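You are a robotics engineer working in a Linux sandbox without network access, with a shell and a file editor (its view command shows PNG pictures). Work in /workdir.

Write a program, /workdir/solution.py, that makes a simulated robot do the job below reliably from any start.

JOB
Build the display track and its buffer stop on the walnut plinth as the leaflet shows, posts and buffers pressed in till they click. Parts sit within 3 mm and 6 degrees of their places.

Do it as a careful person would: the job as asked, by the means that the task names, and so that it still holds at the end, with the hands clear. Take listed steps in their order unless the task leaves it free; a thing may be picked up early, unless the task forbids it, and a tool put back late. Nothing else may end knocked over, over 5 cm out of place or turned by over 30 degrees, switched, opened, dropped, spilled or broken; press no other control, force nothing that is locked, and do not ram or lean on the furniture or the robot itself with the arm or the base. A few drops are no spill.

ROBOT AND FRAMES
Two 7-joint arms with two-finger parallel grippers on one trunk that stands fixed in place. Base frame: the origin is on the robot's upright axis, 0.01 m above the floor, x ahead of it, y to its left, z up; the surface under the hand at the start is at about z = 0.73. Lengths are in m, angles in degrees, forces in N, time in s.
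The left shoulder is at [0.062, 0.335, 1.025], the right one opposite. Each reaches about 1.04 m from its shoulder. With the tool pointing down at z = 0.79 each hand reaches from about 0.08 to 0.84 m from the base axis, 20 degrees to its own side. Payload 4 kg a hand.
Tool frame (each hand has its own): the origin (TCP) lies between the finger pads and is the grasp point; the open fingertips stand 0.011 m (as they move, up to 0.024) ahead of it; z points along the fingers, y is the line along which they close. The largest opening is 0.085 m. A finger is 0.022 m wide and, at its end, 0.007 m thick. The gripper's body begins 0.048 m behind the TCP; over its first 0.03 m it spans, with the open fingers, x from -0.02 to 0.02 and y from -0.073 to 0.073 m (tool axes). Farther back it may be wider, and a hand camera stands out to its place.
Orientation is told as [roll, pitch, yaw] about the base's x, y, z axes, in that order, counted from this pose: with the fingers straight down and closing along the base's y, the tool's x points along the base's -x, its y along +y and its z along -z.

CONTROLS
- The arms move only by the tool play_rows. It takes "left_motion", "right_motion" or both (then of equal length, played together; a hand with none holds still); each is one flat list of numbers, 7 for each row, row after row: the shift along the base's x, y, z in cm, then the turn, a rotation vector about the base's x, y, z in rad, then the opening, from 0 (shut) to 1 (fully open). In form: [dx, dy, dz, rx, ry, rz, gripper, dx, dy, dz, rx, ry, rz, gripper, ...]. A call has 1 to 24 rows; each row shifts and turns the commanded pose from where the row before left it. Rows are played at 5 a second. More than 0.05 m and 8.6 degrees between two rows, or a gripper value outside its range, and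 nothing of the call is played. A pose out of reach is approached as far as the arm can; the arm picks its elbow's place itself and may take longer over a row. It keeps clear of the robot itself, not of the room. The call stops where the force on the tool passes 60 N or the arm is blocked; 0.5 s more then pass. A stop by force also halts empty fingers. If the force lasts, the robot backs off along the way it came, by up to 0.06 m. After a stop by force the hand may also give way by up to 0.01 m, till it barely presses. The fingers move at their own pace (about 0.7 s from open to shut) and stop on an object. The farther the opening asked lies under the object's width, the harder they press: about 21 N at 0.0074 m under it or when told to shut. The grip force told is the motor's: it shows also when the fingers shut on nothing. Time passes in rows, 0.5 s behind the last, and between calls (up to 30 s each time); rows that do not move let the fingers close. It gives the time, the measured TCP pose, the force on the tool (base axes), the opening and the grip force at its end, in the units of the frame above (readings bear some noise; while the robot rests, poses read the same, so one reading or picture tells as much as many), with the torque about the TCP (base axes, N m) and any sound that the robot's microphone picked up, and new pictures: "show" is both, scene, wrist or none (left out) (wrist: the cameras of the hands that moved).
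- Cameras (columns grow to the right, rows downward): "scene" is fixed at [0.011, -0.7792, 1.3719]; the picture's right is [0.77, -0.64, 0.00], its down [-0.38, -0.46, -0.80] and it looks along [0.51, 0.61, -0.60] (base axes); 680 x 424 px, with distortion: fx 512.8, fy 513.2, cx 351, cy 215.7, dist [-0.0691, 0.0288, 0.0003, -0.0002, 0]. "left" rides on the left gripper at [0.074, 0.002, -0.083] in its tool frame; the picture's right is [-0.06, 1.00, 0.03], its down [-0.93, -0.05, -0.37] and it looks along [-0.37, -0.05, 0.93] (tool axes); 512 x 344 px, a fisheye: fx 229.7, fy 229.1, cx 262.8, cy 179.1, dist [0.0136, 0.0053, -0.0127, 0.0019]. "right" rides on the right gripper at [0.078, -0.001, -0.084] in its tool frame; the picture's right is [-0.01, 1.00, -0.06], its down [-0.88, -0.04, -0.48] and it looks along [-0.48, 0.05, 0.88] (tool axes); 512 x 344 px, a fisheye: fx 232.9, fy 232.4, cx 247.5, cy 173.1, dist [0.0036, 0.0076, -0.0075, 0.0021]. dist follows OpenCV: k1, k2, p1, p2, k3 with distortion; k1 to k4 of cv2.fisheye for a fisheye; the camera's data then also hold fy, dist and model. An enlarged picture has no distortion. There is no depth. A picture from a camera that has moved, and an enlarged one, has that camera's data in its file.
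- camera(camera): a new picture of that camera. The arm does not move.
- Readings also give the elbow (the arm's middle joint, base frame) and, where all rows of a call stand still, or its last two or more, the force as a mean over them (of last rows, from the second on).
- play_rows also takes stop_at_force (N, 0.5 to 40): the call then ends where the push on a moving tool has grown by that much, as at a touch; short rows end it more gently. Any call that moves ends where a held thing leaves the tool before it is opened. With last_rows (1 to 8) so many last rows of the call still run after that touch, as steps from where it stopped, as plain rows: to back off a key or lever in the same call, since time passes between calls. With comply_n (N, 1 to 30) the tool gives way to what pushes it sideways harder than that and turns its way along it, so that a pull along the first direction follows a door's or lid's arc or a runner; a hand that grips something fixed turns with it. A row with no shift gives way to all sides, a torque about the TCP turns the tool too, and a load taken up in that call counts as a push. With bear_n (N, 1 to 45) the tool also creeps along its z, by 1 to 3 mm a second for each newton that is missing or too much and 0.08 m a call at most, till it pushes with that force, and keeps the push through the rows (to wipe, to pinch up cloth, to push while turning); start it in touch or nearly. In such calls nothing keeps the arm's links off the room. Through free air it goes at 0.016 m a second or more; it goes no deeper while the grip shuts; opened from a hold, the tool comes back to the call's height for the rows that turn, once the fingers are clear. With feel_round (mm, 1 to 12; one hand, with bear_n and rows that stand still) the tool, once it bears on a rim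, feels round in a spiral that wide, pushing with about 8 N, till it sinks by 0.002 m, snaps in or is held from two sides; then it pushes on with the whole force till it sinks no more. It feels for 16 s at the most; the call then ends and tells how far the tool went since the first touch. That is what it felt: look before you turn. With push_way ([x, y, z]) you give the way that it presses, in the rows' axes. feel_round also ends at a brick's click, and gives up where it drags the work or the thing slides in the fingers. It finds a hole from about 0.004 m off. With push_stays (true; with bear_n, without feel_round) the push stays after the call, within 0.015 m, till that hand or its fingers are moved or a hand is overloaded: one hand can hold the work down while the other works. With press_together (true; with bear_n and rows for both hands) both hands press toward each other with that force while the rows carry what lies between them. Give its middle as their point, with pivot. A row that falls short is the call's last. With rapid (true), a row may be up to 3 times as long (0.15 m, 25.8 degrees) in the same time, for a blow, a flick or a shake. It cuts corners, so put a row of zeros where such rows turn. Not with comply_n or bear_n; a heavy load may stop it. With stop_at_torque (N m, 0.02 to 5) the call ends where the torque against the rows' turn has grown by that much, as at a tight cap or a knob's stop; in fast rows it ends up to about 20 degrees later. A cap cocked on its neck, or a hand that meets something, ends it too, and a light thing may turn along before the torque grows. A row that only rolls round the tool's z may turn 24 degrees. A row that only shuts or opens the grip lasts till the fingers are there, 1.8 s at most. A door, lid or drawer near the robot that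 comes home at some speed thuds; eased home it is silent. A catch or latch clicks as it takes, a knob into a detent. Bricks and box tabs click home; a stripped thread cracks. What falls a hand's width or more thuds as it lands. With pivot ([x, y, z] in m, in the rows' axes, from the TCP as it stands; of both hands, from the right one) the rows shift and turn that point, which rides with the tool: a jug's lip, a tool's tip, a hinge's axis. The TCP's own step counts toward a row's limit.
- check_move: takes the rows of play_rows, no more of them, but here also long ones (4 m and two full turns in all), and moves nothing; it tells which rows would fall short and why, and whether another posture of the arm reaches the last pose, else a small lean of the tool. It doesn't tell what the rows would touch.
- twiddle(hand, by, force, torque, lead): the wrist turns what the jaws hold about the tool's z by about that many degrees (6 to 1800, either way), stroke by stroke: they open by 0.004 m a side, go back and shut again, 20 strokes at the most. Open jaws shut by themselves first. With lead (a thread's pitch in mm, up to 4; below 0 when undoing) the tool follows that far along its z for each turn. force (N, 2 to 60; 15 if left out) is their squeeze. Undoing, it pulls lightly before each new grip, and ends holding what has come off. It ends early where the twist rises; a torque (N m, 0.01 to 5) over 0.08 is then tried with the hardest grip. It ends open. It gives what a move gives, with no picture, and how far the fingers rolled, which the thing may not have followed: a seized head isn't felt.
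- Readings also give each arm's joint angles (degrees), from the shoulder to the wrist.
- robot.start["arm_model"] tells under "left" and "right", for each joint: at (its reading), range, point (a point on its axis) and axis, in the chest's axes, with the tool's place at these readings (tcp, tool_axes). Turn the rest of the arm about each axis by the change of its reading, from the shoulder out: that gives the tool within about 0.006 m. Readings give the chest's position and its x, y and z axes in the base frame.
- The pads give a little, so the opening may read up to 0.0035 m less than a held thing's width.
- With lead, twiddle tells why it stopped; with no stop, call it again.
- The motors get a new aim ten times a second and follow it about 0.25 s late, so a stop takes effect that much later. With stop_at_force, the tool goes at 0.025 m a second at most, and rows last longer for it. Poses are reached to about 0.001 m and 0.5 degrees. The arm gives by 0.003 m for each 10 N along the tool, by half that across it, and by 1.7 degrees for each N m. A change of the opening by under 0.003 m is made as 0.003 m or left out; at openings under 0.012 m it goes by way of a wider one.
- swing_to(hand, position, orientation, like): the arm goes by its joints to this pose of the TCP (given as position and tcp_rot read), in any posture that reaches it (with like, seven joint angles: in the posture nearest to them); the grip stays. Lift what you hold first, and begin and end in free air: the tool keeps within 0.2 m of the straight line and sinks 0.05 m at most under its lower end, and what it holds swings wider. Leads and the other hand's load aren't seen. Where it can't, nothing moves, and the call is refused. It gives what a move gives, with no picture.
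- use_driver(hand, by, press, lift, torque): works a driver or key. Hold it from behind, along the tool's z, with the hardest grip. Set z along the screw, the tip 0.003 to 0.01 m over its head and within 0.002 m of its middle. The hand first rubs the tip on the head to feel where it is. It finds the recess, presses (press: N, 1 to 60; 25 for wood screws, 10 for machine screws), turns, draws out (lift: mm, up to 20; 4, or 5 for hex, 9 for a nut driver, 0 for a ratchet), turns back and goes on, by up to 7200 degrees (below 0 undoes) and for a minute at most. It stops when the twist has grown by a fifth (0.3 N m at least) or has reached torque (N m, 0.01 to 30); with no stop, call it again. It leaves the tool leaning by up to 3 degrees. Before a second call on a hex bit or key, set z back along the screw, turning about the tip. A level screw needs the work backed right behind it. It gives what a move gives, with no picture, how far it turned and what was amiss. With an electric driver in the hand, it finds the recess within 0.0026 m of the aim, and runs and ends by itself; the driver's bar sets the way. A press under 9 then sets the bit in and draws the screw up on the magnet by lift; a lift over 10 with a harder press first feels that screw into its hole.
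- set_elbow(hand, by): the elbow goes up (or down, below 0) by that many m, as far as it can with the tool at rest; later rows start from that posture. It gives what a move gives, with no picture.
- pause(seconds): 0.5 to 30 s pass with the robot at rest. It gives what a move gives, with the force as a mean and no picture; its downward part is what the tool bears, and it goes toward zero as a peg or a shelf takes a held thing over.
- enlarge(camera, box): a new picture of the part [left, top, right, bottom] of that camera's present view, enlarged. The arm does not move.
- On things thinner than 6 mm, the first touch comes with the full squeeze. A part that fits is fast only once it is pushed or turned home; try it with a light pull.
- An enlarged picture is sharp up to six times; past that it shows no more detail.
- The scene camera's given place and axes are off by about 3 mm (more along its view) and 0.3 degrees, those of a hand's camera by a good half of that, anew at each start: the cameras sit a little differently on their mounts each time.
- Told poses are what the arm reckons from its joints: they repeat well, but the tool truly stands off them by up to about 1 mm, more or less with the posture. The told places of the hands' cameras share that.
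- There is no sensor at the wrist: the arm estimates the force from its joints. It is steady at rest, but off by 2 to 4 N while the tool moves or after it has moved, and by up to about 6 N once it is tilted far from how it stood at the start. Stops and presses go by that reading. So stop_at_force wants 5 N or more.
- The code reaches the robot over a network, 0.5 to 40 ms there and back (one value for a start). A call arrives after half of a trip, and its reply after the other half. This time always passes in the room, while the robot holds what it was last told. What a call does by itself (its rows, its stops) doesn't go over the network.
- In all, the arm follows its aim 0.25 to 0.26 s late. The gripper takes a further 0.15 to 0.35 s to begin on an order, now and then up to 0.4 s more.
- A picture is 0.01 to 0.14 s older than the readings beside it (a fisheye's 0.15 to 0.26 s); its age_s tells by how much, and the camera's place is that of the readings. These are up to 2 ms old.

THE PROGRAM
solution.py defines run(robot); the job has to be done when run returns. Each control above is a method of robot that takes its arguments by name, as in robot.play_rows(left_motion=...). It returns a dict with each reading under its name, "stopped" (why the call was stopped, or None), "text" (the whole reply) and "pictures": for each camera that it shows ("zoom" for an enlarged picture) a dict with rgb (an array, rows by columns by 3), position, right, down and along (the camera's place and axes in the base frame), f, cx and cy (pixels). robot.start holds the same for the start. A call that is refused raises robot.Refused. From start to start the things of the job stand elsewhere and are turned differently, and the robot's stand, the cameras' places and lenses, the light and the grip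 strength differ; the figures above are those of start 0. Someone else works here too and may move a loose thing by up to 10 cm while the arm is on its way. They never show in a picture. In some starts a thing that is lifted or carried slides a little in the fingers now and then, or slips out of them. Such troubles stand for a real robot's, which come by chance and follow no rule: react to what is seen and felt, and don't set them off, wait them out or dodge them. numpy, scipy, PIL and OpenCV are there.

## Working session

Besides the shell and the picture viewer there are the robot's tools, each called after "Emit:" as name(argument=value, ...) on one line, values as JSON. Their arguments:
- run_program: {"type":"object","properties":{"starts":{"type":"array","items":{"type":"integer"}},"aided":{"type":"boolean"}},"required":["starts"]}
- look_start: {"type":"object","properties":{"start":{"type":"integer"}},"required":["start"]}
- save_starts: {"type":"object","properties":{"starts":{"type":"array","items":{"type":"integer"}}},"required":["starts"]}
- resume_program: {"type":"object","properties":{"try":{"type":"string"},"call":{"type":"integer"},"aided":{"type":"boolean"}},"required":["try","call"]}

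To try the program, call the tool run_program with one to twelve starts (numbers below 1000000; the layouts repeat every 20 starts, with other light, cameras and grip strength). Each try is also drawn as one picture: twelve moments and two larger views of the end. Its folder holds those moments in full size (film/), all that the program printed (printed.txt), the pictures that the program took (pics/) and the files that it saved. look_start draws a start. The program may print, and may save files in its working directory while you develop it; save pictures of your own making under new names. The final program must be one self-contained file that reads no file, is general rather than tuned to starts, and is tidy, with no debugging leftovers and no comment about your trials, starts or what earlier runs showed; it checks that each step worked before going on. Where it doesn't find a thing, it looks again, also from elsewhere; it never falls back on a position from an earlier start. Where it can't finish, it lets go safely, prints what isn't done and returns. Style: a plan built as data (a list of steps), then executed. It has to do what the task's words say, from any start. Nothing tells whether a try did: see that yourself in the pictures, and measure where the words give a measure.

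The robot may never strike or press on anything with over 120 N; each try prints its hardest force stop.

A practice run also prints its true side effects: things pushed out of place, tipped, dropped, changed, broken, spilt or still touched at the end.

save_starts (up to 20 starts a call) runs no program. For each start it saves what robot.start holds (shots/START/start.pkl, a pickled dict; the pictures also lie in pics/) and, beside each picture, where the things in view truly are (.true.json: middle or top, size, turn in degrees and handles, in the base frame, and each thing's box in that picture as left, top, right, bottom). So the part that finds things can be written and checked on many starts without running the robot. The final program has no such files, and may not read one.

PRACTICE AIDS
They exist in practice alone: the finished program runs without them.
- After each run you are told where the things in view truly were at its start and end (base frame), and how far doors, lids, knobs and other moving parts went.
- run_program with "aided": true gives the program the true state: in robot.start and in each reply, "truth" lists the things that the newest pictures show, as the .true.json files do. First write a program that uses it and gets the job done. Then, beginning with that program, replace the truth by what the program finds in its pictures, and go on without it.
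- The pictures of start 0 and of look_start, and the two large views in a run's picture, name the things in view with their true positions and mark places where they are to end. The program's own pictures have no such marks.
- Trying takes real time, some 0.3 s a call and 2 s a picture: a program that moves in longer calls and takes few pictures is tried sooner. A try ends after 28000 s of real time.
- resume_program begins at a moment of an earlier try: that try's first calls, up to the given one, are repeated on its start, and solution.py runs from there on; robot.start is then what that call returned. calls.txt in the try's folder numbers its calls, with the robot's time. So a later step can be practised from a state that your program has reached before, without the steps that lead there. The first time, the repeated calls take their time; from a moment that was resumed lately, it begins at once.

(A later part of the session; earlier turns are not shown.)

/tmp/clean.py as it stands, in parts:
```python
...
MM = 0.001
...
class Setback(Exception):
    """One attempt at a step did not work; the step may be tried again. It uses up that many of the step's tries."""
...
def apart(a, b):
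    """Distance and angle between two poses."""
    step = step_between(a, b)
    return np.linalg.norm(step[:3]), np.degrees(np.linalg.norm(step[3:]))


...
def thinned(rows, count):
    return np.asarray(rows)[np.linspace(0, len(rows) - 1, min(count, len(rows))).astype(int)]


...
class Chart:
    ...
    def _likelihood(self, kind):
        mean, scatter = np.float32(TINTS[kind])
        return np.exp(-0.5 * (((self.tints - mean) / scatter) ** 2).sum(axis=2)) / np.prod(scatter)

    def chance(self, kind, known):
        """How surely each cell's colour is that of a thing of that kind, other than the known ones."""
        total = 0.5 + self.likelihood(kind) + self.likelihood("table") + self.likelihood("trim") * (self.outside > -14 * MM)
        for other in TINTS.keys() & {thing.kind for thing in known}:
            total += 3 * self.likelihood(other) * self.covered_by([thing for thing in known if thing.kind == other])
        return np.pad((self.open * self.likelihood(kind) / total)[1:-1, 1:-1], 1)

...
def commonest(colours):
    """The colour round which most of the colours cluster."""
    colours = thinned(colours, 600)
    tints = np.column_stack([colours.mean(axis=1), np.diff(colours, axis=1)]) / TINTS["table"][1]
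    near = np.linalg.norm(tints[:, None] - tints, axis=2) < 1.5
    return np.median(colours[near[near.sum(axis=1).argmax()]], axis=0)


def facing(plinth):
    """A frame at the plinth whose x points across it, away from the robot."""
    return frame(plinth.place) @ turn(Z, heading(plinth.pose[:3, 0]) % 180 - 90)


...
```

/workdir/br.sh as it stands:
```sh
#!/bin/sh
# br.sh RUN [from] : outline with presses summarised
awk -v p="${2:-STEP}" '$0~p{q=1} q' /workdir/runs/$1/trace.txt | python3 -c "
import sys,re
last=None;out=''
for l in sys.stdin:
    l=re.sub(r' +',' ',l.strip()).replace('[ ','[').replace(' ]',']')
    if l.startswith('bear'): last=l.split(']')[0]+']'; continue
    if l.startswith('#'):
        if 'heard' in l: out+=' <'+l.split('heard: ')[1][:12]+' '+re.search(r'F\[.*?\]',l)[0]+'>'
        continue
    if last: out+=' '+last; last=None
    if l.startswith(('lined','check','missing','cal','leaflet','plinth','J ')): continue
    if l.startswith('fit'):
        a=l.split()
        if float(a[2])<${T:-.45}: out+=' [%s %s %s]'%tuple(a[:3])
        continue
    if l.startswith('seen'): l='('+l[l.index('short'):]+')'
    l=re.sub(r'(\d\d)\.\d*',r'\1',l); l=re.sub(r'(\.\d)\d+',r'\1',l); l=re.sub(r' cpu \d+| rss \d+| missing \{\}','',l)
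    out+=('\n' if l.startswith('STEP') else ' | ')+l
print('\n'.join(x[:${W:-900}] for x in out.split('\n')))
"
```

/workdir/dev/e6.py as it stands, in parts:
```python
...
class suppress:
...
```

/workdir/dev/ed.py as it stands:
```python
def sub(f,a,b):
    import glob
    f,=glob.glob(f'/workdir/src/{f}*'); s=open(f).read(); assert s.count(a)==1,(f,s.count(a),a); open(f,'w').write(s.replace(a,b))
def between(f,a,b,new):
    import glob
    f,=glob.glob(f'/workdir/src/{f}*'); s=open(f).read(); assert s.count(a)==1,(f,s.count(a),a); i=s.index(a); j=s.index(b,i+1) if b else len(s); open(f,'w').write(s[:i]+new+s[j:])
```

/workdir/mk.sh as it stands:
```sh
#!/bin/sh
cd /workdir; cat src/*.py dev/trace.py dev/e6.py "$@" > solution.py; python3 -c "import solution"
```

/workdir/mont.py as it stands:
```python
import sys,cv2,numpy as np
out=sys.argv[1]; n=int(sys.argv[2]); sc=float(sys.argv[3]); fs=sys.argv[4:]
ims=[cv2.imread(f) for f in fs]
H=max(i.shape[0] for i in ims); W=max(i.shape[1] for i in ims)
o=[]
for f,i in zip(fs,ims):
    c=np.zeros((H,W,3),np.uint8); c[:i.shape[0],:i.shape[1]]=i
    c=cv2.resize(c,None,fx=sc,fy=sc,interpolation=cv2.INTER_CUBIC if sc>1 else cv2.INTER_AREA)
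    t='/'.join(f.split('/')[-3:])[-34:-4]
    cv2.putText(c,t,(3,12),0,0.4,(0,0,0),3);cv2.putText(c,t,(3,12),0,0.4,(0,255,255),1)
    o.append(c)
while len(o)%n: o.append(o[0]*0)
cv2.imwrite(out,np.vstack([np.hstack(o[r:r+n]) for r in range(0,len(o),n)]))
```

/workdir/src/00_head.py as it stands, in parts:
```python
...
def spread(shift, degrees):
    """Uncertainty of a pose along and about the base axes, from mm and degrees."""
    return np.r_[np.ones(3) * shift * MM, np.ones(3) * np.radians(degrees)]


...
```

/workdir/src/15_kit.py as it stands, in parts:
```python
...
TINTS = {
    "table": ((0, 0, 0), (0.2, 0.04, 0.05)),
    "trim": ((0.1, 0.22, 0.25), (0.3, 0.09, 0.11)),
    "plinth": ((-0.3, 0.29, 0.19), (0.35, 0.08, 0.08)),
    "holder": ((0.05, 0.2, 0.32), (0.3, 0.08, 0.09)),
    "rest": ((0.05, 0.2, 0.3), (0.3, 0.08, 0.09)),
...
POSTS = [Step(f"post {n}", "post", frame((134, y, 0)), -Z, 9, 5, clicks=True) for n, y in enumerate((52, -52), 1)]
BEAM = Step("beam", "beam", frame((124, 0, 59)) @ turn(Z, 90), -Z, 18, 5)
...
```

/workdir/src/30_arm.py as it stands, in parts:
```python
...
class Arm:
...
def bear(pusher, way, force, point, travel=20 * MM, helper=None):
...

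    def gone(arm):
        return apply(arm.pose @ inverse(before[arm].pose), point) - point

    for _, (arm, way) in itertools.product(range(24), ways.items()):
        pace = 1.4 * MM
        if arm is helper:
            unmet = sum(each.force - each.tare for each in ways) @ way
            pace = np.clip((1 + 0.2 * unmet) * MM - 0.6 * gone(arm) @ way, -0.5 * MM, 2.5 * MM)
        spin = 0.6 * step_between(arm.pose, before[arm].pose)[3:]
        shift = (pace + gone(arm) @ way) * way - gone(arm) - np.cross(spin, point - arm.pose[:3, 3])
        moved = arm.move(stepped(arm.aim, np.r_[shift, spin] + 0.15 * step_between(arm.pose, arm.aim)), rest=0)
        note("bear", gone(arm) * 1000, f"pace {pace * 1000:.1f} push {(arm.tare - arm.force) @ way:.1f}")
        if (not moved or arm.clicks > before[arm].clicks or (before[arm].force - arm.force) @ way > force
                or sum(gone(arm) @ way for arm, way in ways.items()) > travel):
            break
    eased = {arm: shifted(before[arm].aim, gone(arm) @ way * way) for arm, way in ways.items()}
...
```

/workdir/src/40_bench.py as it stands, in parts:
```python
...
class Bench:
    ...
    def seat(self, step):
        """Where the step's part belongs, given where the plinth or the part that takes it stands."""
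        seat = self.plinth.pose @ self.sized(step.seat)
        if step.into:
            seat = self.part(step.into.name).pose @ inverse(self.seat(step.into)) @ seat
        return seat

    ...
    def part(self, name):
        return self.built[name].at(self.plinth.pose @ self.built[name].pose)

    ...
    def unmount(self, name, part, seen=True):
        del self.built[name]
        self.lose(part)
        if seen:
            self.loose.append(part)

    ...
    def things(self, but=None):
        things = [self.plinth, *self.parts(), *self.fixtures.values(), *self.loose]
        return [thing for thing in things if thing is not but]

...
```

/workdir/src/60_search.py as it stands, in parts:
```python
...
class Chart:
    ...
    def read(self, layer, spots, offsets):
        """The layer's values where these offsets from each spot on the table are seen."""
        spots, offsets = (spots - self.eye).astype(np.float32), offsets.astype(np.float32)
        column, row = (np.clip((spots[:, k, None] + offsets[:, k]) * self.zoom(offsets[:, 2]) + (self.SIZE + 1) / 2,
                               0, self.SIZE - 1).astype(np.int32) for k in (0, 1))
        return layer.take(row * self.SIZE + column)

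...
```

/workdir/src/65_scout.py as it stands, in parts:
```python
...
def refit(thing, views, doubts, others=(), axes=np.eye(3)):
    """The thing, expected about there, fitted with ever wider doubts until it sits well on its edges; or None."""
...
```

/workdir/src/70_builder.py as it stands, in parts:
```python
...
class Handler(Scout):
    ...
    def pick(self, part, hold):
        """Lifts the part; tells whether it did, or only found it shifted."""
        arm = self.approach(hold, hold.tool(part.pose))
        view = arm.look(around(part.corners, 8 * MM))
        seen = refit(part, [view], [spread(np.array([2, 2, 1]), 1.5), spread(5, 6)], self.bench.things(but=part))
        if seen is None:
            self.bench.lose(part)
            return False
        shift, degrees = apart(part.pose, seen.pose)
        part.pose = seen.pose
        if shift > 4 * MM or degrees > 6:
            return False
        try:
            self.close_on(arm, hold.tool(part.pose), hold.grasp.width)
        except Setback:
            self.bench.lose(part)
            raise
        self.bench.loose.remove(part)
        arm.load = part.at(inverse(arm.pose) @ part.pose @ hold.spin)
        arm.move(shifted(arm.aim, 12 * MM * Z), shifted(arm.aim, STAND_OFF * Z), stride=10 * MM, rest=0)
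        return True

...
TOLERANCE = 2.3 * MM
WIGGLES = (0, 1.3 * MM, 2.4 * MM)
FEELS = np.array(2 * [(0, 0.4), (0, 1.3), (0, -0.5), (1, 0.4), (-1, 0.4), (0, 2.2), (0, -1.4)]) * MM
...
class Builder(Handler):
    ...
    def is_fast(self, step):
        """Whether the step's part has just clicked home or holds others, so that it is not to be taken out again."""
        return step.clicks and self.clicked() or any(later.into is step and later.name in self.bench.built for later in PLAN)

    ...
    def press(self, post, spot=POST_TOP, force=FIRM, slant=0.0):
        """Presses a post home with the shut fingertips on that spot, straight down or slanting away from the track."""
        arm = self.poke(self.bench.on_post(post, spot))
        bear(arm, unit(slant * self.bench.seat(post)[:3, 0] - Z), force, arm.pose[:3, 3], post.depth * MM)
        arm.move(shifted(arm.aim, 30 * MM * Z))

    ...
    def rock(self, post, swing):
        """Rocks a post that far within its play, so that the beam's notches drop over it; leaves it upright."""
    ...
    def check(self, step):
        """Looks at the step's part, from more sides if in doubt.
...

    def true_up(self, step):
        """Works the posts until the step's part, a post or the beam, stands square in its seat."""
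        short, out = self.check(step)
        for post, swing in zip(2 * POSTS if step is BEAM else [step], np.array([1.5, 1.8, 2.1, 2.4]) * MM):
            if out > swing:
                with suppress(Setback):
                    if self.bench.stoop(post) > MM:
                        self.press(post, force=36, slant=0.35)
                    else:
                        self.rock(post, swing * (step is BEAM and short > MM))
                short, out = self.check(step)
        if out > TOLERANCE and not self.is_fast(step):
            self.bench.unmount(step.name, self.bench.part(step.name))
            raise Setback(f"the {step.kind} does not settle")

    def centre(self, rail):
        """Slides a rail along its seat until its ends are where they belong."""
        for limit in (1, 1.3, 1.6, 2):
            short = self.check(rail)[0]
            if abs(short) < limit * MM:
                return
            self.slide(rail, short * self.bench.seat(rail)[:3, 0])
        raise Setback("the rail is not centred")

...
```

```bash
cd /workdir && ./sm.sh 069; grep -v "^  fit\|check\|^lined\|^missing" runs/069_start154/trace.txt | sed 's/  */ /g; s/ w[0-9.]* g[0-9.]* J7 [-0-9.]*//' | grep -v "^ #.*| $" | cut -c1-120 | awk '/^bear/{printf "%s ", $0; n++; if(n%2==0) print ""; next} {n=0; print}' | sed 's/bear //g; s/pace //g; s/push //g' | head -120
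```

```text
== 069_start154 2 snaps 0 thuds 0 blocked
  buffer 1@0/372: S f P 0.5 2.4 3.6 (5.0 0.5) SQ *27N (0.1 1.0)
  buffer 2@3/535: S f P -0.1 1.0 2.6 5.7 (3.3 0.5) SQ *40N (0.0 2.1) (0.1 1.5)
STEP buffer 1 call 372 state 0 cpu 1 rss 124 missing {}
PLAN buffer at [ 453.07 -476.15 745.26] up [ 0.98 -0. 0.19] right lean 4 c2 -> right lean 4 c3 STOP [375.87 39.48 750.73
 #387 t536 r n19 d[ 0.88 0.61 -55.03] {'stop_at_force': 6} -> [361. 38.4 765.1] F[-0.4 -0.4 3.2] | stopped in row 19 (ri
J buffer slot0 score 0.67 at [370.44 38.74 745.18] up [0.98 0. 0.18] n0
FOUND state 1
PLAN buffer at [370.44 38.74 745.18] up [0.98 0. 0.18] left lean 4 c5 -> left lean 15 c15 
peg in 0.5838767168296465
[ 0.17 -0.02 0.1 ] 1.8 3.0 [ 0.16 -0.09 -0.06] 1.4 5.1 
[ 0.99 0.51 -0.04] 1.4 7.2 [ 0.27 -0.34 -0.38] 1.4 8.9 
[1.08 0.5 0.13] 0.9 8.0 [ 0.1 -1.24 -0.32] 1.4 9.7 
[1.18 0.62 0.07] 0.9 10.6 [-0.13 -1.38 -0.33] 1.4 12.8 
[0.71 0.85 0.04] 0.9 13.9 peg in 2.412306835934994 slid 0.4313139473520763
[ 0.33 0.23 -0.04] 1.7 4.1 [0.51 0.23 0.05] 1.4 6.3 
[ 0.8 0.41 -0.04] 1.3 6.6 [1.07 0.26 0.14] 1.4 9.3 
[ 1.02 0.55 -0.07] 1.2 9.7 [0.95 0.27 0.1 ] 1.4 12.2 
[ 0.73 0.54 -0.04] 1.0 13.3 [0.74 0.07 0.04] 1.4 14.2 
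[0.03 1.1 0.16] 0.8 15.9 [-0.4 -0.25 -0.05] 1.4 18.6 
[0.02 1.45 0.14] 0.9 22.0 peg in 3.6040998876191823 slid 0.2731227801134859
seen buffer 1 [-0.11 -0.02 5. ] [ 0.81 -0.82 -0.01] short 5.0 off 0.5
SQUEEZE call 471 state 2
[ 0.3 -0.41 -0.01] 1.3 7.2 [ 1.14 -0.51 0.2 ] 1.4 7.5 
[0.68 0.02 0.09] 1.3 11.7 [ 1.43 -0.33 -0.19] 1.4 10.1 
[0.61 0.04 0. ] 0.6 12.6 [ 0.46 -0.46 0.56] 1.4 13.5 
[0.33 0.03 0.11] 1.1 17.2 [-0.26 -0.49 0.29] 1.4 17.1 
[-0.03 0.52 -0.32] 0.9 21.3 [ 0.51 -1.15 -1.98] 1.4 20.3 
[0.14 0.43 0.11] 0.5 23.8 [ 1.44 -2.02 1.25] 1.4 25.8 
[ 0.14 0.23 -0. ] 1.1 30.1  #500 t662 l n1 d[-4.2 -3.6 -0.42] -> [ 478.7 -173.7 818.1] F[10. 24.7 -2.8] | heard: snap
[-2.64 -4.82 1.8 ] 1.4 28.4  #524 t689 r n16 d[ 0. 0. -30.] {'stop_at_force': 6} -> [ 487.5 -227.8 849. ] F[ 1.9 -0.1 3.1] | stopped in row 12 (righ
[ 0.1 -0. -0.1] 1.4 3.1 [ 0.3 -0.1 -0.1] 1.4 7.3 
[ 0.4 -0. -0.2] 1.4 11.1 [ 0.4 -0.1 -0.2] 1.4 14.3 
[ 0.5 -0. -0.3] 1.4 17.7 [ 0.3 -0. -0.3] 1.4 23.6 
[ 0.5 -0. -0.4] 1.4 29.4 [ 0.6 -0.1 -0.4] 1.4 36.8 
seen beam [0.15 0.84 0.13] [ 0.36 0.1 -0.04] short 0.1 off 1.0
STEP buffer 2 call 535 state 3 cpu 14 rss 254 missing {}
PLAN buffer at [ 585.44 -359.93 745.36] up [ 0.98 -0. 0.19] right lean 4 c2 -> right lean 4 c3 STOP [375.85 39.36 750.73
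 #550 t734 r n19 d[ -0.83 -0.94 -55.05] {'stop_at_force': 6} -> [362.4 40.6 765. ] F[-1.8 0.7 1.8] | stopped in row 19 (
J buffer slot0 score 0.67 at [373.32 41.53 744.73] up [ 0.99 -0. 0.17] n0
FOUND state 4
PLAN buffer at [373.32 41.53 744.73] up [ 0.99 -0. 0.17] left lean 5 c5 -> left lean 15 c14 
peg in -0.18303805256095035
peg in 1.071562578119872
[ 0.57 -0.21 0.43] 2.3 5.7 [ 0.47 0.14 -0.01] 1.4 7.9 
[ 0.83 -0.16 0.39] 1.5 10.0 [ 0.39 -0.82 -0.86] 1.4 10.5 
[0.97 0.06 0.41] 1.1 12.4 peg in 2.6801256437358427 slid 0.2875372801630602
[0.47 0.59 0. ] 1.8 4.1 [ 0.56 0.51 -0.05] 1.4 7.3 
[ 0.84 0.67 -0.08] 1.2 6.7 [ 0.73 0.48 -0.16] 1.4 10.8 
[ 1.04 0.65 -0.12] 1.3 11.5 [ 0.89 0.52 -0.06] 1.4 13.3 
[ 1.31 0.48 -0.08] 0.8 13.7 [ 0.77 -0.21 0.15] 1.4 16.1 
[ 1.04 0.65 -0.25] 1.0 17.0 [ 0.41 -0.09 -0.06] 1.4 19.6 
[ 0.93 0.88 -0.19] 1.0 21.4 [ 0.12 -1.19 -0.21] 1.4 22.6 
[0.97 1.65 0.17] 0.6 25.4 peg in 5.777704986136222 slid 0.26073016879669664
seen buffer 2 [0.01 0.11 3.27] [0.29 1.39 0. ] short 3.3 off 0.5
SQUEEZE call 635 state 5
[ 0.2 -0.41 -0.2 ] 1.5 8.6 [ 0.49 -0.22 0.45] 1.4 10.0 
[ 0.89 -0.16 0.18] 1.5 12.3 [ 0.83 -0.23 -0.49] 1.4 13.3 
[ 1.05 -0.05 0.5 ] 1.1 15.6 [ 1.52 -0.74 -0.08] 1.4 17.3 
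[0.89 0.04 0.09] 1.2 21.4 [ 1.35 -0.69 -0.44] 1.4 21.3 
[ 0.6 0.12 -0.21] 0.8 26.2 [ 1. -0.49 -0.49] 1.4 25.7 
[ 0.2 0.44 -0.42] 0.7 30.7 [ 0.18 -1.61 0.31] 1.4 29.5 
 #663 t858 r n1 d[0.15 3.14 0.16] -> [ 405.8 -237.9 816.6] F[-10.7 -37.5 9.9] | heard: snap
[-0.29 0.66 -0.09] 0.5 37.6  #687 t887 r n16 d[ 0. 0. -30.] {'stop_at_force': 6} -> [ 389.9 -199.8 848.9] F[-1.2 0.3 2.5] | stopped in row 12 (right
[-0.3 -0.4 0. ] 1.4 2.2 [-0.3 -0.1 0. ] 1.4 7.3 
[-0. 0.2 0. ] 1.4 12.3 [0.5 0. 0. ] 1.4 16.9 
[ 0.7 -0.1 0.1] 1.4 22.2 [0.6 0. 0. ] 1.4 28.7 
[ 0.7 0.2 -0.1] 1.4 35.9 seen beam [ 0.05 1.47 -0.13] [-0.72 -0.03 -0.46] short 0.0 off 2.1
 #701 t905 r n16 d[ 0. 0. -30.] {'stop_at_force': 6} -> [ 482.7 -240.9 847.3] F[0.9 0.1 3. ] | stopped in row 11 (right 
[-0.5 -0.1 -0.1] 1.4 4.9 [ 0.5 -0.7 -0.8] 1.4 7.7 
[ 0. -1.2 -0.9] 1.4 8.3 [-0.2 -1.3 -1.1] 1.4 12.6 
[-0.1 -1.4 -1.2] 1.4 16.1 [-0.1 -1.4 -1.3] 1.4 21.3 
[ 0. -1.5 -1.4] 1.4 26.8 [-0.1 -1.3 -1.4] 1.4 33.6 
[ 0. -1.1 -1.5] 1.4 40.4 seen beam [-0.22 0.15 -0.18] [-1.81 0.19 -0.84] short 0.1 off 1.5
```

```bash
cd /workdir && python3 - <<'E'
exec(open('dev/ed.py').read())
sub('30','np.clip((1 + 0.2 * unmet) * MM - 0.6 * gone(arm) @ way','np.clip((0.9 + 0.2 * unmet) * MM - 0.8 * gone(arm) @ way')
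between('70','    def true_up(','    def centre(','''    def true_up(self, step):
        """Works the posts until the step's part, a post or the beam, stands square in its seat."""
        bench, posts = self.bench, 3 * POSTS if step is BEAM else [step]
        short, out = self.check(step)
        for post, swing in zip(posts, SWINGS):
            if out > swing:
                with suppress(Setback):
                    if max(map(bench.stoop, posts)) > MM:
                        self.press(max(posts, key=bench.stoop), force=32, slant=0.35)
                    else:
                        self.rock(post, swing * (step is BEAM and short > MM))
                short, out = self.check(step)
        if out > TOLERANCE and not self.is_fast(step):
            bench.unmount(step.name, bench.part(step.name))
        if step.name not in bench.built or apart(bench.part(step.name).pose, bench.seat(step))[0] > 3 * MM:
            raise Setback(f"the {step.kind} does not settle")

''')
sub('70','WIGGLES = ','SWINGS = np.array([1.5, 1.8, 2.1, 2.1, 2.3, 2.3]) * MM\nWIGGLES = ')
E
cat src/60_search.py; sed -n 1,130p src/10_shapes.py
```

```text
# --------------------------------------------------------------------------
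# Searching: where in a picture a kind of thing may lie
# --------------------------------------------------------------------------

def resting(shape, up):
    """The pose of a shape that lies at the origin with that side up."""
    pose = turn(np.cross(up, Z) if up[2] > -1 else X, angle(up, Z))
    corners = apply(pose, shape.corners)
    low, high = corners.min(axis=0), corners.max(axis=0)
    return shifted(pose, -np.r_[(low + high)[:2] / 2, low[2]])


def stencil(shape, pose):
    """For a resting shape: points inside it, points round it, and its edges as seen from above."""
    above = apply(inverse(pose), 0.3 * Z)
    rim, tangents = shape.edges(above)
    tangents = tangents @ pose[:3, :3].T
    keep = thinned(np.flatnonzero(~shape.hides(rim, above, -0.05 * MM) & (np.abs(tangents[:, 2]) < 0.5)), 70)
    x, y, top = apply(pose, shape.corners).max(axis=0)
    sides = [(a, b) for a in (-1, 1) for b in (-0.8, -0.3, 0, 0.3, 0.8)]
    moat = [((x + 7 * MM) * a, (y + 7 * MM) * b, z) for a, b in sides + [side[::-1] for side in sides] for z in (0, top)]
    return apply(pose, shape.core()), np.array(moat), apply(pose, rim[keep]), tangents[keep]


class Chart:
    """A view laid flat on the table: the colour and the edge in each of its cells."""
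    CELL, SIZE = 2 * MM, 600

    def __init__(self, view, table, known=()):
        self.eye, self.height = view.eye, table.place[2]
        self.likelihood = lru_cache(maxsize=None)(self._likelihood)
        steps = (np.arange(self.SIZE) - self.SIZE / 2) * self.CELL
        self.grid = np.dstack([*np.meshgrid(self.eye[0] + steps, self.eye[1] + steps),
                               np.full((self.SIZE, self.SIZE), self.height)])
        screens = view.riders + [thing for thing in known if thing.kind not in TINTS]
        self.open = view.frames(self.grid) & ~self.covered_by(screens)
        self.outside = table.distance(self.grid - 40 * MM * Z)
        shades = np.log(view.sample(self.grid) + 8)
        bare = self.open & (self.outside < -20 * MM) & ~self.covered_by(known)
        shades -= commonest(shades[bare if bare.sum() > 500 else self.open])
        self.tints = np.dstack([shades.mean(axis=2), -np.diff(shades, axis=2)])
        slope = cv2.Scharr(shades, -1, 1, 0) / 32 + 1j * cv2.Scharr(shades, -1, 0, 1) / 32
        edges = (slope ** 2).sum(axis=2) * self.open
        edges /= np.abs(edges) + 0.07 ** 2
        self.edges = cv2.GaussianBlur(edges.real, (0, 0), 1) + 1j * cv2.GaussianBlur(edges.imag, (0, 0), 1)

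    def zoom(self, heights):
        """Cells to a metre, for things that far above the table."""
        drop = self.eye[2] - self.height
        return (drop / self.CELL / np.maximum(drop - heights, 5 * MM)).astype(np.float32)

    def read(self, layer, spots, offsets):
        """The layer's values where these offsets from each spot on the table are seen."""
        spots, offsets = (spots - self.eye).astype(np.float32), offsets.astype(np.float32)
        column, row = (np.clip((spots[:, k, None] + offsets[:, k]) * self.zoom(offsets[:, 2]) + (self.SIZE + 1) / 2,
                               0, self.SIZE - 1).astype(np.int32) for k in (0, 1))
        return layer.take(row * self.SIZE + column)

    def covered_by(self, things):
        mask = np.zeros((self.SIZE, self.SIZE), np.uint8)
        for corners in (apply(thing.pose, piece) for thing in things for piece in thing.shape.pieces):
            cells = (corners - self.eye)[:, :2] * self.zoom(corners[:, 2:] - self.height) + (self.SIZE + 1) / 2
            cv2.fillConvexPoly(mask, cv2.convexHull(cells.astype(np.int32)), 1)
        return cv2.dilate(mask, None) > 0

    def _likelihood(self, kind):
        mean, scatter = np.float32(TINTS[kind])
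        return np.exp(-0.5 * (((self.tints - mean) / scatter) ** 2).sum(axis=2)) / np.prod(scatter)

    def chance(self, kind, known):
        """How surely each cell's colour is that of a thing of that kind, other than the known ones."""
        total = 0.5 + self.likelihood(kind) + self.likelihood("table") + self.likelihood("trim") * (self.outside > -14 * MM)
        for other in TINTS.keys() & {thing.kind for thing in known}:
            total += 3 * self.likelihood(other) * self.covered_by([thing for thing in known if thing.kind == other])
        return np.pad((self.open * self.likelihood(kind) / total)[1:-1, 1:-1], 1)

    def candidates(self, kind, shape, count, known=(), reach=0.3):
        """The likeliest things of that kind lying flat on the table, each with its merit."""
        chance, found = self.chance(kind, known), []
        places = self.grid[::2, ::2][self.outside[::2, ::2] < 15 * MM]
        places = places[np.linalg.norm((places - self.eye)[:, :2], axis=1) < reach]
        for up in KINDS[kind].ups[:3 if KINDS[kind].turns is ANY else 2 + (kind == "beam")]:
            pose = resting(shape, up)
            core, moat, rim, tangents = stencil(shape, pose)
            breadth = max(3, int(0.7 * np.ptp(core[:, :2], axis=0).min() / self.CELL))
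            promise = self.read(cv2.dilate(cv2.blur(chance, (breadth, breadth)), None), places, core.mean(axis=0)[None])
            spots = thinned(places[promise[:, 0] > 0.3], 6000 // (1 + breadth // 20))
            pace = min(30, np.degrees(6 * MM / np.linalg.norm(rim[:, :2], axis=1).max()))
            for yaw in np.arange(0, 180 if KINDS[kind].spins is HALF else 360, pace):
                spin = turn(Z, yaw)
                merits = self.read(chance, spots, apply(spin, core)).mean(axis=1)
                best = np.argsort(-merits)[:1000]
                across = -(apply(spin, tangents) @ (1, -1j, 0)) ** 2
                edge = (self.read(self.edges, spots[best], apply(spin, rim)) @ across).real / len(rim)
                spill = self.read(chance, spots[best], apply(spin, moat))
                merits = (merits[best] * (1 - np.minimum(spill[:, ::2], spill[:, 1::2]).mean(axis=1)) ** 2) * edge
                found += [(merits[k], spots[best[k]], spin @ pose) for k in np.argsort(-merits)[:60]]
        found.sort(key=lambda entry: -entry[0])
        chosen = []
        while found and len(chosen) < count:
            merit, spot, pose = found[0]
            thing = Thing(kind, shape, shifted(pose, spot))
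            chosen.append((thing, merit))
            gaps = thing.distance(np.array([entry[1] for entry in found]) + thing.middle - spot)
            found = [entry for entry, gap in zip(found, gaps) if gap > 9 * MM]
        return chosen

    def trim(self, inward):
        """The places where wood gives way to the table's colour in that direction, with their weights."""
        trim, table = self.likelihood("trim"), self.likelihood("table")
        trim, table = (self.open * likelihood / (trim + table + 1) for likelihood in (trim, table))
        step = np.rint(2 * inward[1::-1]).astype(int)
        weights = np.roll(trim, step, (0, 1)) * np.roll(table, -step, (0, 1))
        return self.grid[weights > 0.2], weights[weights > 0.2]


def commonest(colours):
    """The colour round which most of the colours cluster."""
    colours = thinned(colours, 600)
    tints = np.column_stack([colours.mean(axis=1), np.diff(colours, axis=1)]) / TINTS["table"][1]
    near = np.linalg.norm(tints[:, None] - tints, axis=2) < 1.5
    return np.median(colours[near[near.sum(axis=1).argmax()]], axis=0)


def facing(plinth):
    """A frame at the plinth whose x points across it, away from the robot."""
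    return frame(plinth.place) @ turn(Z, heading(plinth.pose[:3, 0]) % 180 - 90)


def find_table(charts, plinth):
    """The table, placed by the wooden trim along its front and along its right end."""
    ahead = facing(plinth)
    ahead[2, 3] = charts[0].height
    trims = [[np.concatenate(column) for column in zip(*(chart.trim(ahead[:3, k]) for chart in charts))] for k in (0, 1)]
    options = []
    for yaw in np.arange(-14, 14, 0.25):
        pose, corner, total = ahead @ turn(Z, yaw), np.zeros(3), 0
        for k, (places, weights) in enumerate(trims):
            offsets = np.arange(80 * (k + 1), 700) * MM
            votes = np.histogram((pose[:3, 3] - places) @ pose[:3, k], offsets, weights=weights)[0]
            votes = np.convolve(votes, np.hanning(14), "same")
            corner[k], total = -offsets[votes.argmax()] - 8 * MM, total + votes.max()
        options.append((Thing("table", TABLE, pose @ frame(corner)), total))
    return best_fit(options)[0]


def find_plinth(views, rough_table):
    """The plinth and the kit's scale, from views of both hands."""
    def sized(plinth, scale, eye):
        """The plinth at another scale, but looking the same from the eye."""
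        farther = scale * MM / plinth.shape.size - 1
        return Thing("plinth", plinth_shape(scale), shifted(plinth.pose, (plinth.place - eye) * farther))

    options = []
    for view in views:
        chart = Chart(view, rough_table)
        guesses = [found for scale in np.arange(0.9, 1.17, 0.025)
                   for found in chart.candidates("plinth", plinth_shape(scale), 1, reach=0.6)]
        seen, _ = best_fit(fit(guess.at(turned(guess.pose, Z, spin)), [view], spread(6, np.array([0.3, 0.3, 1.5])))
                           for guess, _ in best_few(guesses) for spin in HALF)
        if seen:
            options += [fit(sized(seen, scale, view.eye), views, spread(2.5, 0.4)) for scale in np.arange(0.9, 1.11, 0.01)]
    plinth, score = best_fit(options)
    note("plinth", score)
    if score < 0.48:
        raise Setback("the plinth was not found")
    return plinth, plinth.shape.size / MM


def leaflet_sides(pose, views, known):
    """Where the white face of a leaflet at about that pose ends, to the right and to the left."""
    aside, heights = np.arange(-300, 301) * MM, np.arange(15, 220, 5) * MM
    face = apply(pose, heights[:, None, None] * np.array([0.53, 0, 1]) + aside[:, None] * Y)
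    total, count = 0, 10
    for view in views:
        shown = view.shows(face.reshape(-1, 3), known).reshape(face.shape[:2])
        shown = shown[:, 4:] & shown[:, :-4]
        white = np.log(view.sample(face).min(axis=2) + 8)
        total += (np.clip(white[:, 4:] - white[:, :-4], -0.15, 0.15) * shown).sum(axis=0)
        count += shown.sum(axis=0)
    steps, aside = total / count, aside[2:-2]
    widths = aside - aside[:, None]
    merits = (steps[:, None] - steps) * (np.abs(widths - 400 * MM) < 38 * MM)
    return aside[list(np.unravel_index(merits.argmax(), merits.shape))]


def find_leaflet(views, table, known):
    """The leaflet, which stands along the back of the table, behind the first of the known things."""
    def fitted(scale, pose, doubt):
        return fit(Thing("leaflet", leaflet_shape(scale), pose), views, doubt * (1, 1, 0.1, 0.1, 0.1, 1), known, pose[:3, :3])

    foot = TABLE.corners[:, 0].max() - leaflet_shape(1).corners[:, 0].max()
    middle = apply(inverse(table.pose), known[0].place)[1]
    leaflet, _ = best_fit(fitted(scale, table.pose @ frame((foot, middle + aside * MM, 0)), sliding(14, 1))
                          for scale, aside in itertools.product((0.96, 1, 1.04), range(-90, 91, 30)))
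    right, left = leaflet_sides(leaflet.pose, views, known)
    leaflet, score = fitted((left - right) / (400 * MM), leaflet.pose @ frame((left + right) / 2 * Y), sliding(4, 0.5))
    note("leaflet", score, leaflet.shape.size, ps(inverse(table.pose) @ leaflet.pose))
    if score < 0.25:
        raise Setback("the leaflet was not found")
    return leaflet


def draped(thing, eye, room):
    """The thing slid along the line of sight and tilted until it lies as low as the things under it allow."""
    ray, middle = (eye - thing.middle) / (eye - thing.middle)[2], thing.middle
    skin = apply(thing.pose, thing.shape.skin(4 * MM))
    lengthwise = np.linalg.svd((skin - middle) * (1, 1, 0), full_matrices=False)[2][0]
    tilts = [(pitch, roll) for pitch in (0, -4, 4, -9, 9, -16, 16, -25, 25) for roll in (0, -20, 20)]
    options = [(lift + 0.15 * (abs(pitch) + abs(roll)), lift, pitch, roll)
               for lift in range(-12, 90, 2) for pitch, roll in tilts]
    for _, lift, pitch, roll in sorted(options):
        tilt = turned(turned(frame(), lengthwise, roll, middle), np.cross(Z, lengthwise), pitch, middle)
        move = shifted(tilt, lift * MM * ray)
        if room.gap_to(apply(move, skin), 0, -2 * MM) >= -2 * MM:
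            return thing.at(shifted(move, MM * ray) @ thing.pose)
    return thing


def in_slot(guess, view, bench):
    """The guess in its stand, whichever way round fits the view better, and its score."""
    return best_fit(fit(guess.at(guess.pose @ turn(Z, spin)), [view], sliding(3, 1), bench.things()) for spin in HALF)


def identify(guess, views, bench, heaped):
    """The guess in whichever of its look-alike poses fits the views best, and its score.

    If heaped, it may lie on top of other things.
    """
    def evidence(option):
        """Of two poses that fit, the one that explains more edges is the better; but a rail's edges are all alike."""
        thing, score = option
        if thing.kind == "rail":
            return score
        return (score - 0.25) * sum(probe(thing, view, MM, known).shares.sum() for view in views)

    kind, known, eye = KINDS[guess.kind], bench.things(), views[0].eye
    ray = (eye - guess.middle) / (eye - guess.middle)[2]
    nearest = max(kind.ups, key=lambda up: guess.pose[2, :3] @ up)
    ahead = turn(Z, heading((guess.pose @ inverse(resting(guess.shape, nearest)))[:3, 0]))
    options = [fit(guess, views, kind.doubt(3, 7), known, ahead[:3, :3])] if views[1:] else []
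    for up in kind.ups:
        for spin in NONE if kind.round and abs(up[2]) == 1 else kind.turns:
            flat = guess.at(frame(bench.height * Z) @ ahead @ turn(Z, spin) @ resting(guess.shape, up))
            flat.pose = shifted(flat.pose, guess.middle - flat.middle + (flat.middle - guess.middle)[2] * ray)
            sunk = -Room(known).gap_to(apply(flat.pose, flat.shape.skin(4 * MM)), 0, -7 * MM)
            if sunk < 7 * MM:
                options.append(fit(flat, views, kind.doubt(0.7, 1), known, ahead[:3, :3]))
            if sunk > 2 * MM and heaped:
                options.append(fit(draped(flat, eye, bench.room()), views, kind.doubt(3, 7), known, ahead[:3, :3]))
    options = [fit(thing, views, kind.doubt(1 + heaped, 2 + 3 * heaped) * 0.7, known, ahead[:3, :3])
               for thing, _ in sorted(options, key=evidence)[-3:]]
    thing, score = max(options, key=evidence, default=(guess, 0))
    in_sight = max(view.shows(apply(thing.pose, thing.shape.core()), known).mean() for view in views)
    return thing, score * min(1, 0.3 + in_sight)


# --------------------------------------------------------------------------
# Shapes: drawn in mm at the kit's nominal size, then scaled
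# --------------------------------------------------------------------------

class Shape:
    """A solid made of convex pieces, with the edges that a camera can see on it."""

    def __init__(self, scale=1.0, spacing=2.5):
        self.size = scale * MM
        self.spacing = spacing
        self.pieces = []
        self.planes = []
        self.points = np.zeros((0, 3))
        self.tangents = np.zeros((0, 3))
        self.flanks = []

    @property
    def corners(self):
        return np.vstack(self.pieces)

    def solid(self, corners):
        corners = np.array(corners, float) * self.size
        self.pieces.append(corners)
        self.planes.append(np.unique(ConvexHull(corners).equations.round(7), axis=0))
        return self

    def _mark(self, points, tangents):
        self.points = np.vstack([self.points, points * self.size])
        self.tangents = np.vstack([self.tangents, unit(tangents)])
        return self

    def line(self, a, b):
        a, b = np.array(a, float), np.array(b, float)
        count = int(max(2, round(2 * np.sqrt(np.linalg.norm(b - a) / self.spacing) ** 1.3)))
        along = (np.arange(count)[:, None] + 0.75) / (count + 0.5)
        return self._mark(a + along * (b - a), np.tile(b - a, (count, 1)))

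    def loop(self, corners):
        for a, b in zip(corners, corners[1:] + corners[:1]):
            self.line(a, b)
        return self

    def ring(self, centre, radius, across=(X, Y), count=12):
        phase = np.linspace(0, 2 * np.pi, count, endpoint=False)[:, None]
        u, v = across
        return self._mark(np.array(centre) + radius * (np.cos(phase) * u + np.sin(phase) * v),
                          np.cos(phase) * v - np.sin(phase) * u)

    def block(self, xs, ys, zs):
        return self.solid(list(itertools.product(xs, ys, zs)))

    def cut(self, outline, thickness):
        """The edges of a board of that thickness (along y) with that (x, z) outline."""
        half = thickness / 2
        for y in (-half, half):
            self.loop([(x, y, z) for x, z in outline])
        for x, z in outline:
            self.line((x, -half, z), (x, half, z))
        return self

    def board(self, length, width, zs):
        x, (low, high) = length / 2, zs
        self.block((-x, x), (-width / 2, width / 2), zs)
        return self.cut([(-x, low), (x, low), (x, high), (-x, high)], width)

    def lathe(self, profile, x=0.0):
        """A turned solid along z from (radius, z) pairs."""
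        phase = np.linspace(0, 2 * np.pi, 16, endpoint=False)
        for radius, z in profile:
            self.ring((x, 0, z), radius, count=int(8 + 2 * radius))
        for (r0, z0), (r1, z1) in zip(profile, profile[1:]):
            if z1 > z0:
                self.solid([(x + r * np.cos(p), r * np.sin(p), z)
                            for r, z in ((r0, z0), (r1, z1)) for p in phase])
            if r0 == r1:
                heights = np.linspace(z0 + 0.6, z1 - 0.6, int(2 + z1 - z0))
                self.flanks.append((x * self.size, r0 * self.size, heights * self.size))
        return self

    def edges(self, eye):
        """Edge points and tangents, with the outlines of round pieces as seen from the eye."""
        points, tangents = [self.points], [self.tangents]
        for x, radius, heights in self.flanks:
            away = np.hypot(eye[0] - x, eye[1])
            if away > 2 * radius:
                for side in (-1, 1):
                    phase = np.arctan2(eye[1], eye[0] - x) + side * np.arccos(radius / away)
                    foot = np.array([x + radius * np.cos(phase), radius * np.sin(phase), 0])
                    points.append(foot + heights[:, None] * Z)
                    tangents.append(np.tile(Z, (len(heights), 1)))
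        return np.vstack(points), np.vstack(tangents)

    def hides(self, points, eye, swell):
        """Which points the solid, swollen by that much, hides from the eye."""
        hidden = np.zeros(len(points), bool)
        ends, corners = np.vstack([points, eye]), self.corners
        if np.any(ends.min(axis=0) > corners.max(axis=0) + swell) or np.any(ends.max(axis=0) < corners.min(axis=0) - swell):
            return hidden
        for planes in self.planes:
            here = points @ planes[:, :3].T + planes[:, 3] - swell
            there = planes[:, :3] @ eye + planes[:, 3] - swell
            crossing = here / (here - there + 1e-15)
            enter = np.where(here > 0, np.where(there > 0, 2, crossing), 0).max(axis=1)
            leave = np.where((here <= 0) & (there > 0), crossing, 1).min(axis=1)
            hidden |= enter < leave
        return hidden

    def distance(self, points):
        """A lower bound on each point's distance from the solid; negative inside."""
        return np.min([(points @ p[:, :3].T + p[:, 3]).max(axis=-1) for p in self.planes], axis=0)

    @lru_cache(maxsize=None)
    def skin(self, pitch):
        """Points all over the surface, about a pitch apart."""
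        cloud = []
        for corners in self.pieces:
            for a, b, c in corners[ConvexHull(corners).simplices]:
                count = int(max(np.linalg.norm([a - b, b - c, c - a], axis=1)) / pitch) + 1
                i, j = np.array([(i, j) for i in range(count + 1) for j in range(count + 1 - i)]).T
                cloud.append(a + np.outer(i / count, b - a) + np.outer(j / count, c - a))
        cloud = np.vstack([self.corners] + cloud)
        return cloud[np.unique(np.floor(cloud / pitch), axis=0, return_index=True)[1]]

    @lru_cache(maxsize=None)
    def core(self):
        """Points spread evenly through the inside."""
        low, high = self.corners.min(axis=0), self.corners.max(axis=0)
        cloud = low + qmc.Halton(3, scramble=False).random(1000) * (high - low)
        return cloud[self.distance(cloud) < -1.5 * MM][:48]
```

```bash
cd /workdir && python3 - <<'E'
exec(open('dev/ed.py').read())
sub('60','''        self.likelihood = lru_cache(maxsize=None)(self._likelihood)
''','')
sub('60','''        self.tints = np.dstack([shades.mean(axis=2), -np.diff(shades, axis=2)])
''','''        self.likelihood = lru_cache(maxsize=None)(partial(likelihood, tints(shades)))
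''')
between('60','    def _likelihood(','    def chance(','')
sub('60','''class Chart:''','''def tints(shades):
    """Logarithms of red, green and blue, told as TINTS tells colours."""
    return np.concatenate([shades.mean(axis=-1, keepdims=True), -np.diff(shades)], axis=-1)


def likelihood(colours, kind):
    mean, scatter = np.float32(TINTS[kind])
    return np.exp(-0.5 * (((colours - mean) / scatter) ** 2).sum(axis=2)) / np.prod(scatter)


class Chart:''')
between('60','def commonest(','def facing(','''def commonest(shades):
    """The shade round which most of the shades cluster."""
    shades = thinned(shades, 600)
    colours = tints(shades) / TINTS["table"][1]
    near = cdist(colours, colours) < 1.5
    return np.median(shades[near[near.sum(axis=1).argmax()]], axis=0)


''')
E
grep -n "\.tints" src/*; awk '/STEP rail 1/{q=1} /STEP beam/{q=0} q' runs/066_start155/trace.txt | grep -v "check\|^lined\|^missing\|^bear\|^  #.*| $\| work " | cut -c1-150 | head -70
```

```text
STEP rail 1 call 209 state 6 cpu 45 missing {}
PLAN rail at [524.29 -42.84 742.28] up [-0.01  0.01  1.  ] left lean 1 c12 -> left lean 0 c10  
  fit43 rail 0.76 moved [0.66 0.39 0.05] [0.63 0.14 0.06]
  fit45 rail 0.69 moved [0.35 0.05 0.17] [-1.05 -0.13 -0.17]
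  fit47 rail 0.69 moved [ 0.13  0.02 -0.25] [ 1.43  0.2  -0.06]
  fit49 rail 0.72 moved [-0.47  0.68 -0.22] [ 0.63 -0.15 -0.1 ]
  fit50 rail 0.74 moved [-0.45  0.79 -0.42] [ 0.73 -0.7  -0.11]
seen rail 1 [-0.84 -0.35 -0.42] [ 0.79  0.63 -0.1 ] short 0.8 off 1.0
STEP rail 2 call 231 state 7 cpu 48 missing {}
PLAN rail at [489.52 -52.16 741.96] up [-0.01  0.01  1.  ] right lean 1 c11 -> right lean 0 c10  
  fit51 rail 0.35 moved [-2.86 -0.26 -0.59] [ 0.18 -0.34 -0.54]
  fit52 rail 0.43 moved [-2.92 -0.28 -9.24] [ 0.26 -2.29 -0.53]
PLAN rail at [486.6  -52.44 732.72] up [-0.01  0.05  1.  ] right lean 16 c59 -> right lean 0 c25  
  fit53 rail 0.46 moved [4.09 0.06 0.56] [-0.63  1.02  0.17]
  fit54 rail 0.46 moved [ 3.52 -0.65  2.54] [-0.79  1.35  0.15]
PLAN none ['[490.69 -52.38 733.28] [  1.75   0.23 -85.46]']
PRINT rail 2: the rail is wedged
STEP rail 2 call 246 state 8 cpu 65 missing {'rail': 1}
J rail slot0 score 0.36 at [493.83 -66.39 732.7 ] up [ 0.01  1.   -0.06] n20
J rail slot2 score 0.69 at [488.53 -51.12 740.  ] up [-0.02 -0.05  1.  ] n21
FOUND state 9
PLAN rail at [488.53 -51.12 740.  ] up [-0.02 -0.05  1.  ] right lean 3 c20 -> right lean 0 c18  
  fit56 rail 0.66 moved [-1.76 -0.55 -0.39] [-0.57 -0.44  0.58]
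  fit58 rail 0.86 moved [0.66 0.08 0.2 ] [ 1.05  0.17 -0.13]
  fit60 rail 0.78 moved [0.13 0.01 0.2 ] [ 1.16  0.17 -0.04]
  fit62 rail 0.71 moved [-0.16 -0.37 -0.01] [-0.33  0.2   0.09]
  fit63 rail 0.76 moved [-0.42 -0.76 -1.16] [-0.82  1.6   0.09]
seen rail 2 [ 0.7  -0.51 -1.16] [-1.69 -0.6   0.09] short -0.7 off 1.0
STEP post 1 call 283 state 10 cpu 70 missing {}
PLAN post at [ 569.6  -257.63  770.8 ] up [ 0. -0.  1.] right lean 0 c0 -> right lean 0 c0  
  fit64 post 0.50 moved [0.25 1.11 0.55] [-0.23  0.12  0.06]
  fit65 post 0.58 moved [0.26 0.41 0.97] [-0.63  0.15  0.07]
  fit67 post 0.50 moved [-0.1  -0.22 -1.19] [-1.69 -0.13  0.02]
  fit68 post 0.66 moved [-0.04 -1.46 -4.81] [-0.85  0.07  0.02]
  fit71 post 0.68 moved [0.07 0.16 0.26] [-0.1   0.06  0.05]
  #304 t406 r n7 d[ -0.06  -0.   -13.89] {'stop_at_force': 7} -> [ 689.1 -130.1  813.6] F[ 0.9 -0.4  1.9] w11.2 g28.1 J7 72.0 | stopped in row 5 (righ
  #311 t411 r n1 d[-0.2   0.11 -2.89]  -> [ 689.  -129.9  808.5] F[-2.9 -2.5 14.9] w11.2 g27.4 J7 71.7 | heard: snap
  fit73 post 0.62 moved [-0.09  0.16  0.23] [-0.03  0.13  0.1 ]
  fit74 post 0.68 moved [-0.09  0.15  1.94] [-0.63  0.08  0.11]
seen post 1 [-0.16 -0.07  1.94] [-0.16 -0.61  0.11] short 1.9 off 0.9
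STEP post 2 call 316 state 11 cpu 71 missing {}
PLAN post at [ 621.56 -246.67  770.83] up [ 0. -0.  1.] right lean 0 c0 -> right lean 0 c0  
  fit75 post 0.46 moved [-0.3  -0.84  0.17] [ 0.35  0.4  -0.07]
  fit76 post 0.56 moved [-0.45 -0.26 -4.6 ] [-3.07 -0.12 -0.17]
PLAN post at [ 621.06 -245.49  766.19] up [-0.05  0.    1.  ] right lean 3 c1 -> right lean 0 c0  
  fit77 post 0.38 moved [ 0.14 -0.88 -0.12] [1.03 0.21 0.13]
  fit78 post 0.53 moved [ 0.02 -0.89  5.41] [2.83 0.33 0.2 ]
PLAN post at [ 621.23 -247.7   771.64] up [-0. -0.  1.] right lean 0 c0 -> right lean 0 c0  
  fit79 post 0.60 moved [ 0.22 -0.05 -0.31] [ 0.41  0.15 -0.16]
  fit80 post 0.59 moved [0.25 0.06 0.62] [-0.87 -0.09 -0.15]
  fit82 post 0.65 moved [-0.06  0.42  0.46] [-0.06  0.06 -0.05]
  fit85 post 0.71 moved [0.24 0.01 0.36] [ 0.73  0.05 -0.05]
  #347 t463 r n8 d[  0.01   0.02 -14.92] {'stop_at_force': 7} -> [ 592.5 -142.   808.5] F[ 0.  -0.9  2.7] w11.2 g28.2 J7 -86.8 | stopped in row 6 (rig
  #354 t468 r n1 d[-0.08  0.12 -2.93]  -> [ 592.5 -142.1  802.5] F[-1.4 -2.5 15.6] w11.2 g27.6 J7 -86.5 | heard: snap
  fit88 post 0.44 moved [-0.35  0.2   0.47] [-0.06 -0.08 -0.02]
  fit89 post 0.59 moved [-0.1  -2.4   0.29] [-2.26 -0.29 -0.16]
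seen post 2 [ 2.37 -0.41  0.3 ] [-0.01 -2.28 -0.16] short 0.4 off 2.8
```

```bash
cd /workdir && python3 mont.py /tmp/m.png 3 0.8 runs/066_start155/f051.jpg runs/066_start155/f052.jpg runs/066_start155/f056.jpg runs/066_start155/f075.jpg runs/066_start155/f076.jpg runs/066_start155/f089.jpg
```

```text
(no output)
```

View /tmp/m.png

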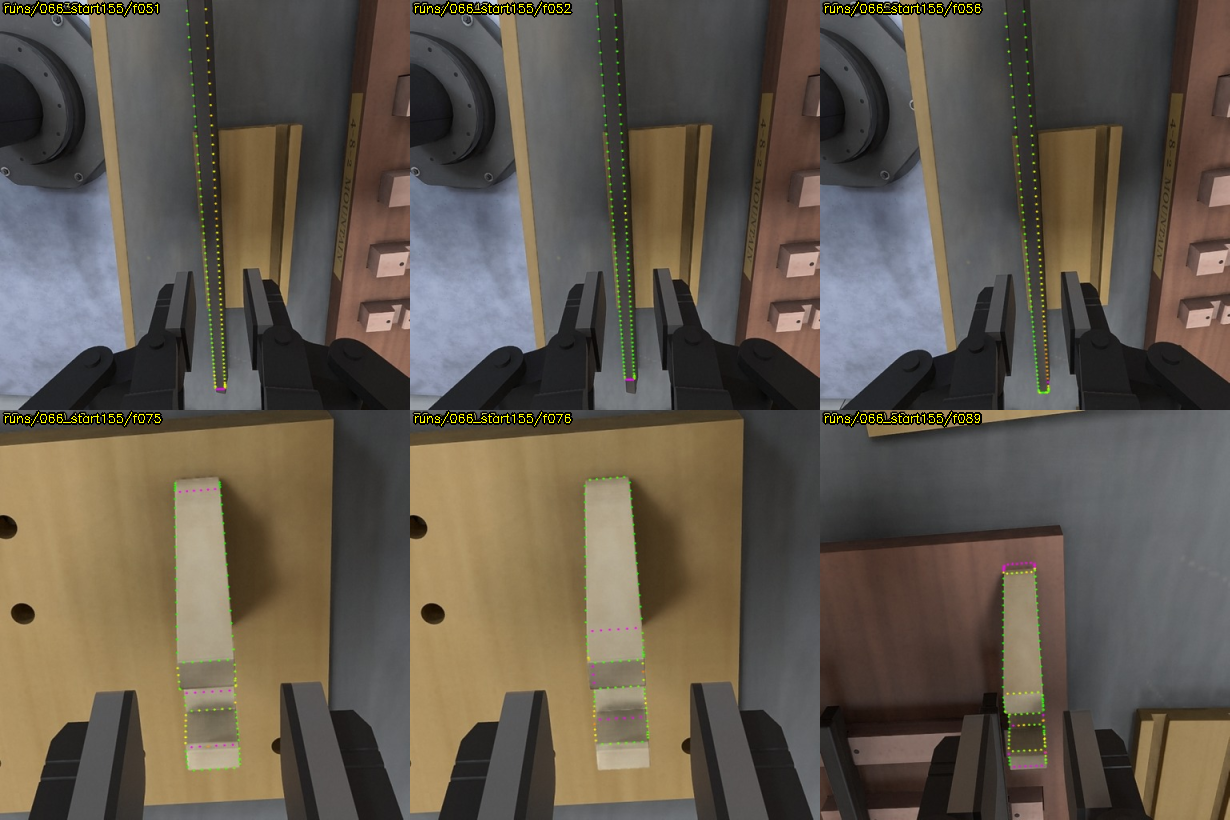

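```bash
cd /workdir && grep -n "def spread" -A12 src/00_head.py; python3 - <<'E'
exec(open('dev/ed.py').read())
sub('70','''        seen = refit(part, [view], [spread(np.array([2, 2, 1]), 1.5), spread(5, 6)], self.bench.things(but=part))
''','''        doubts = [spread(np.array([2, 2, 1]), 1.5), spread(np.array([5, 5, 1.3]), 6)]
        seen = refit(part, [view], doubts, self.bench.things(but=part))
''')
E
./mk.sh
```

```text
94:def spread(shift, degrees):
95-    """Uncertainty of a pose along and about the base axes, from mm and degrees."""
96-    return np.r_[np.ones(3) * shift * MM, np.ones(3) * np.radians(degrees)]
97-
98-
99-def sliding(shift, degrees):
100-    """Uncertainty of a pose that can only slide and turn on a plane across the third axis."""
101-    return spread(np.array([shift, shift, 0.6]), np.array([0.3, 0.3, degrees]))
102-
103-
104-def around(points, margin):
105-    return np.vstack([points + side * margin for side in (X, -X, Y, -Y)])
106-
```

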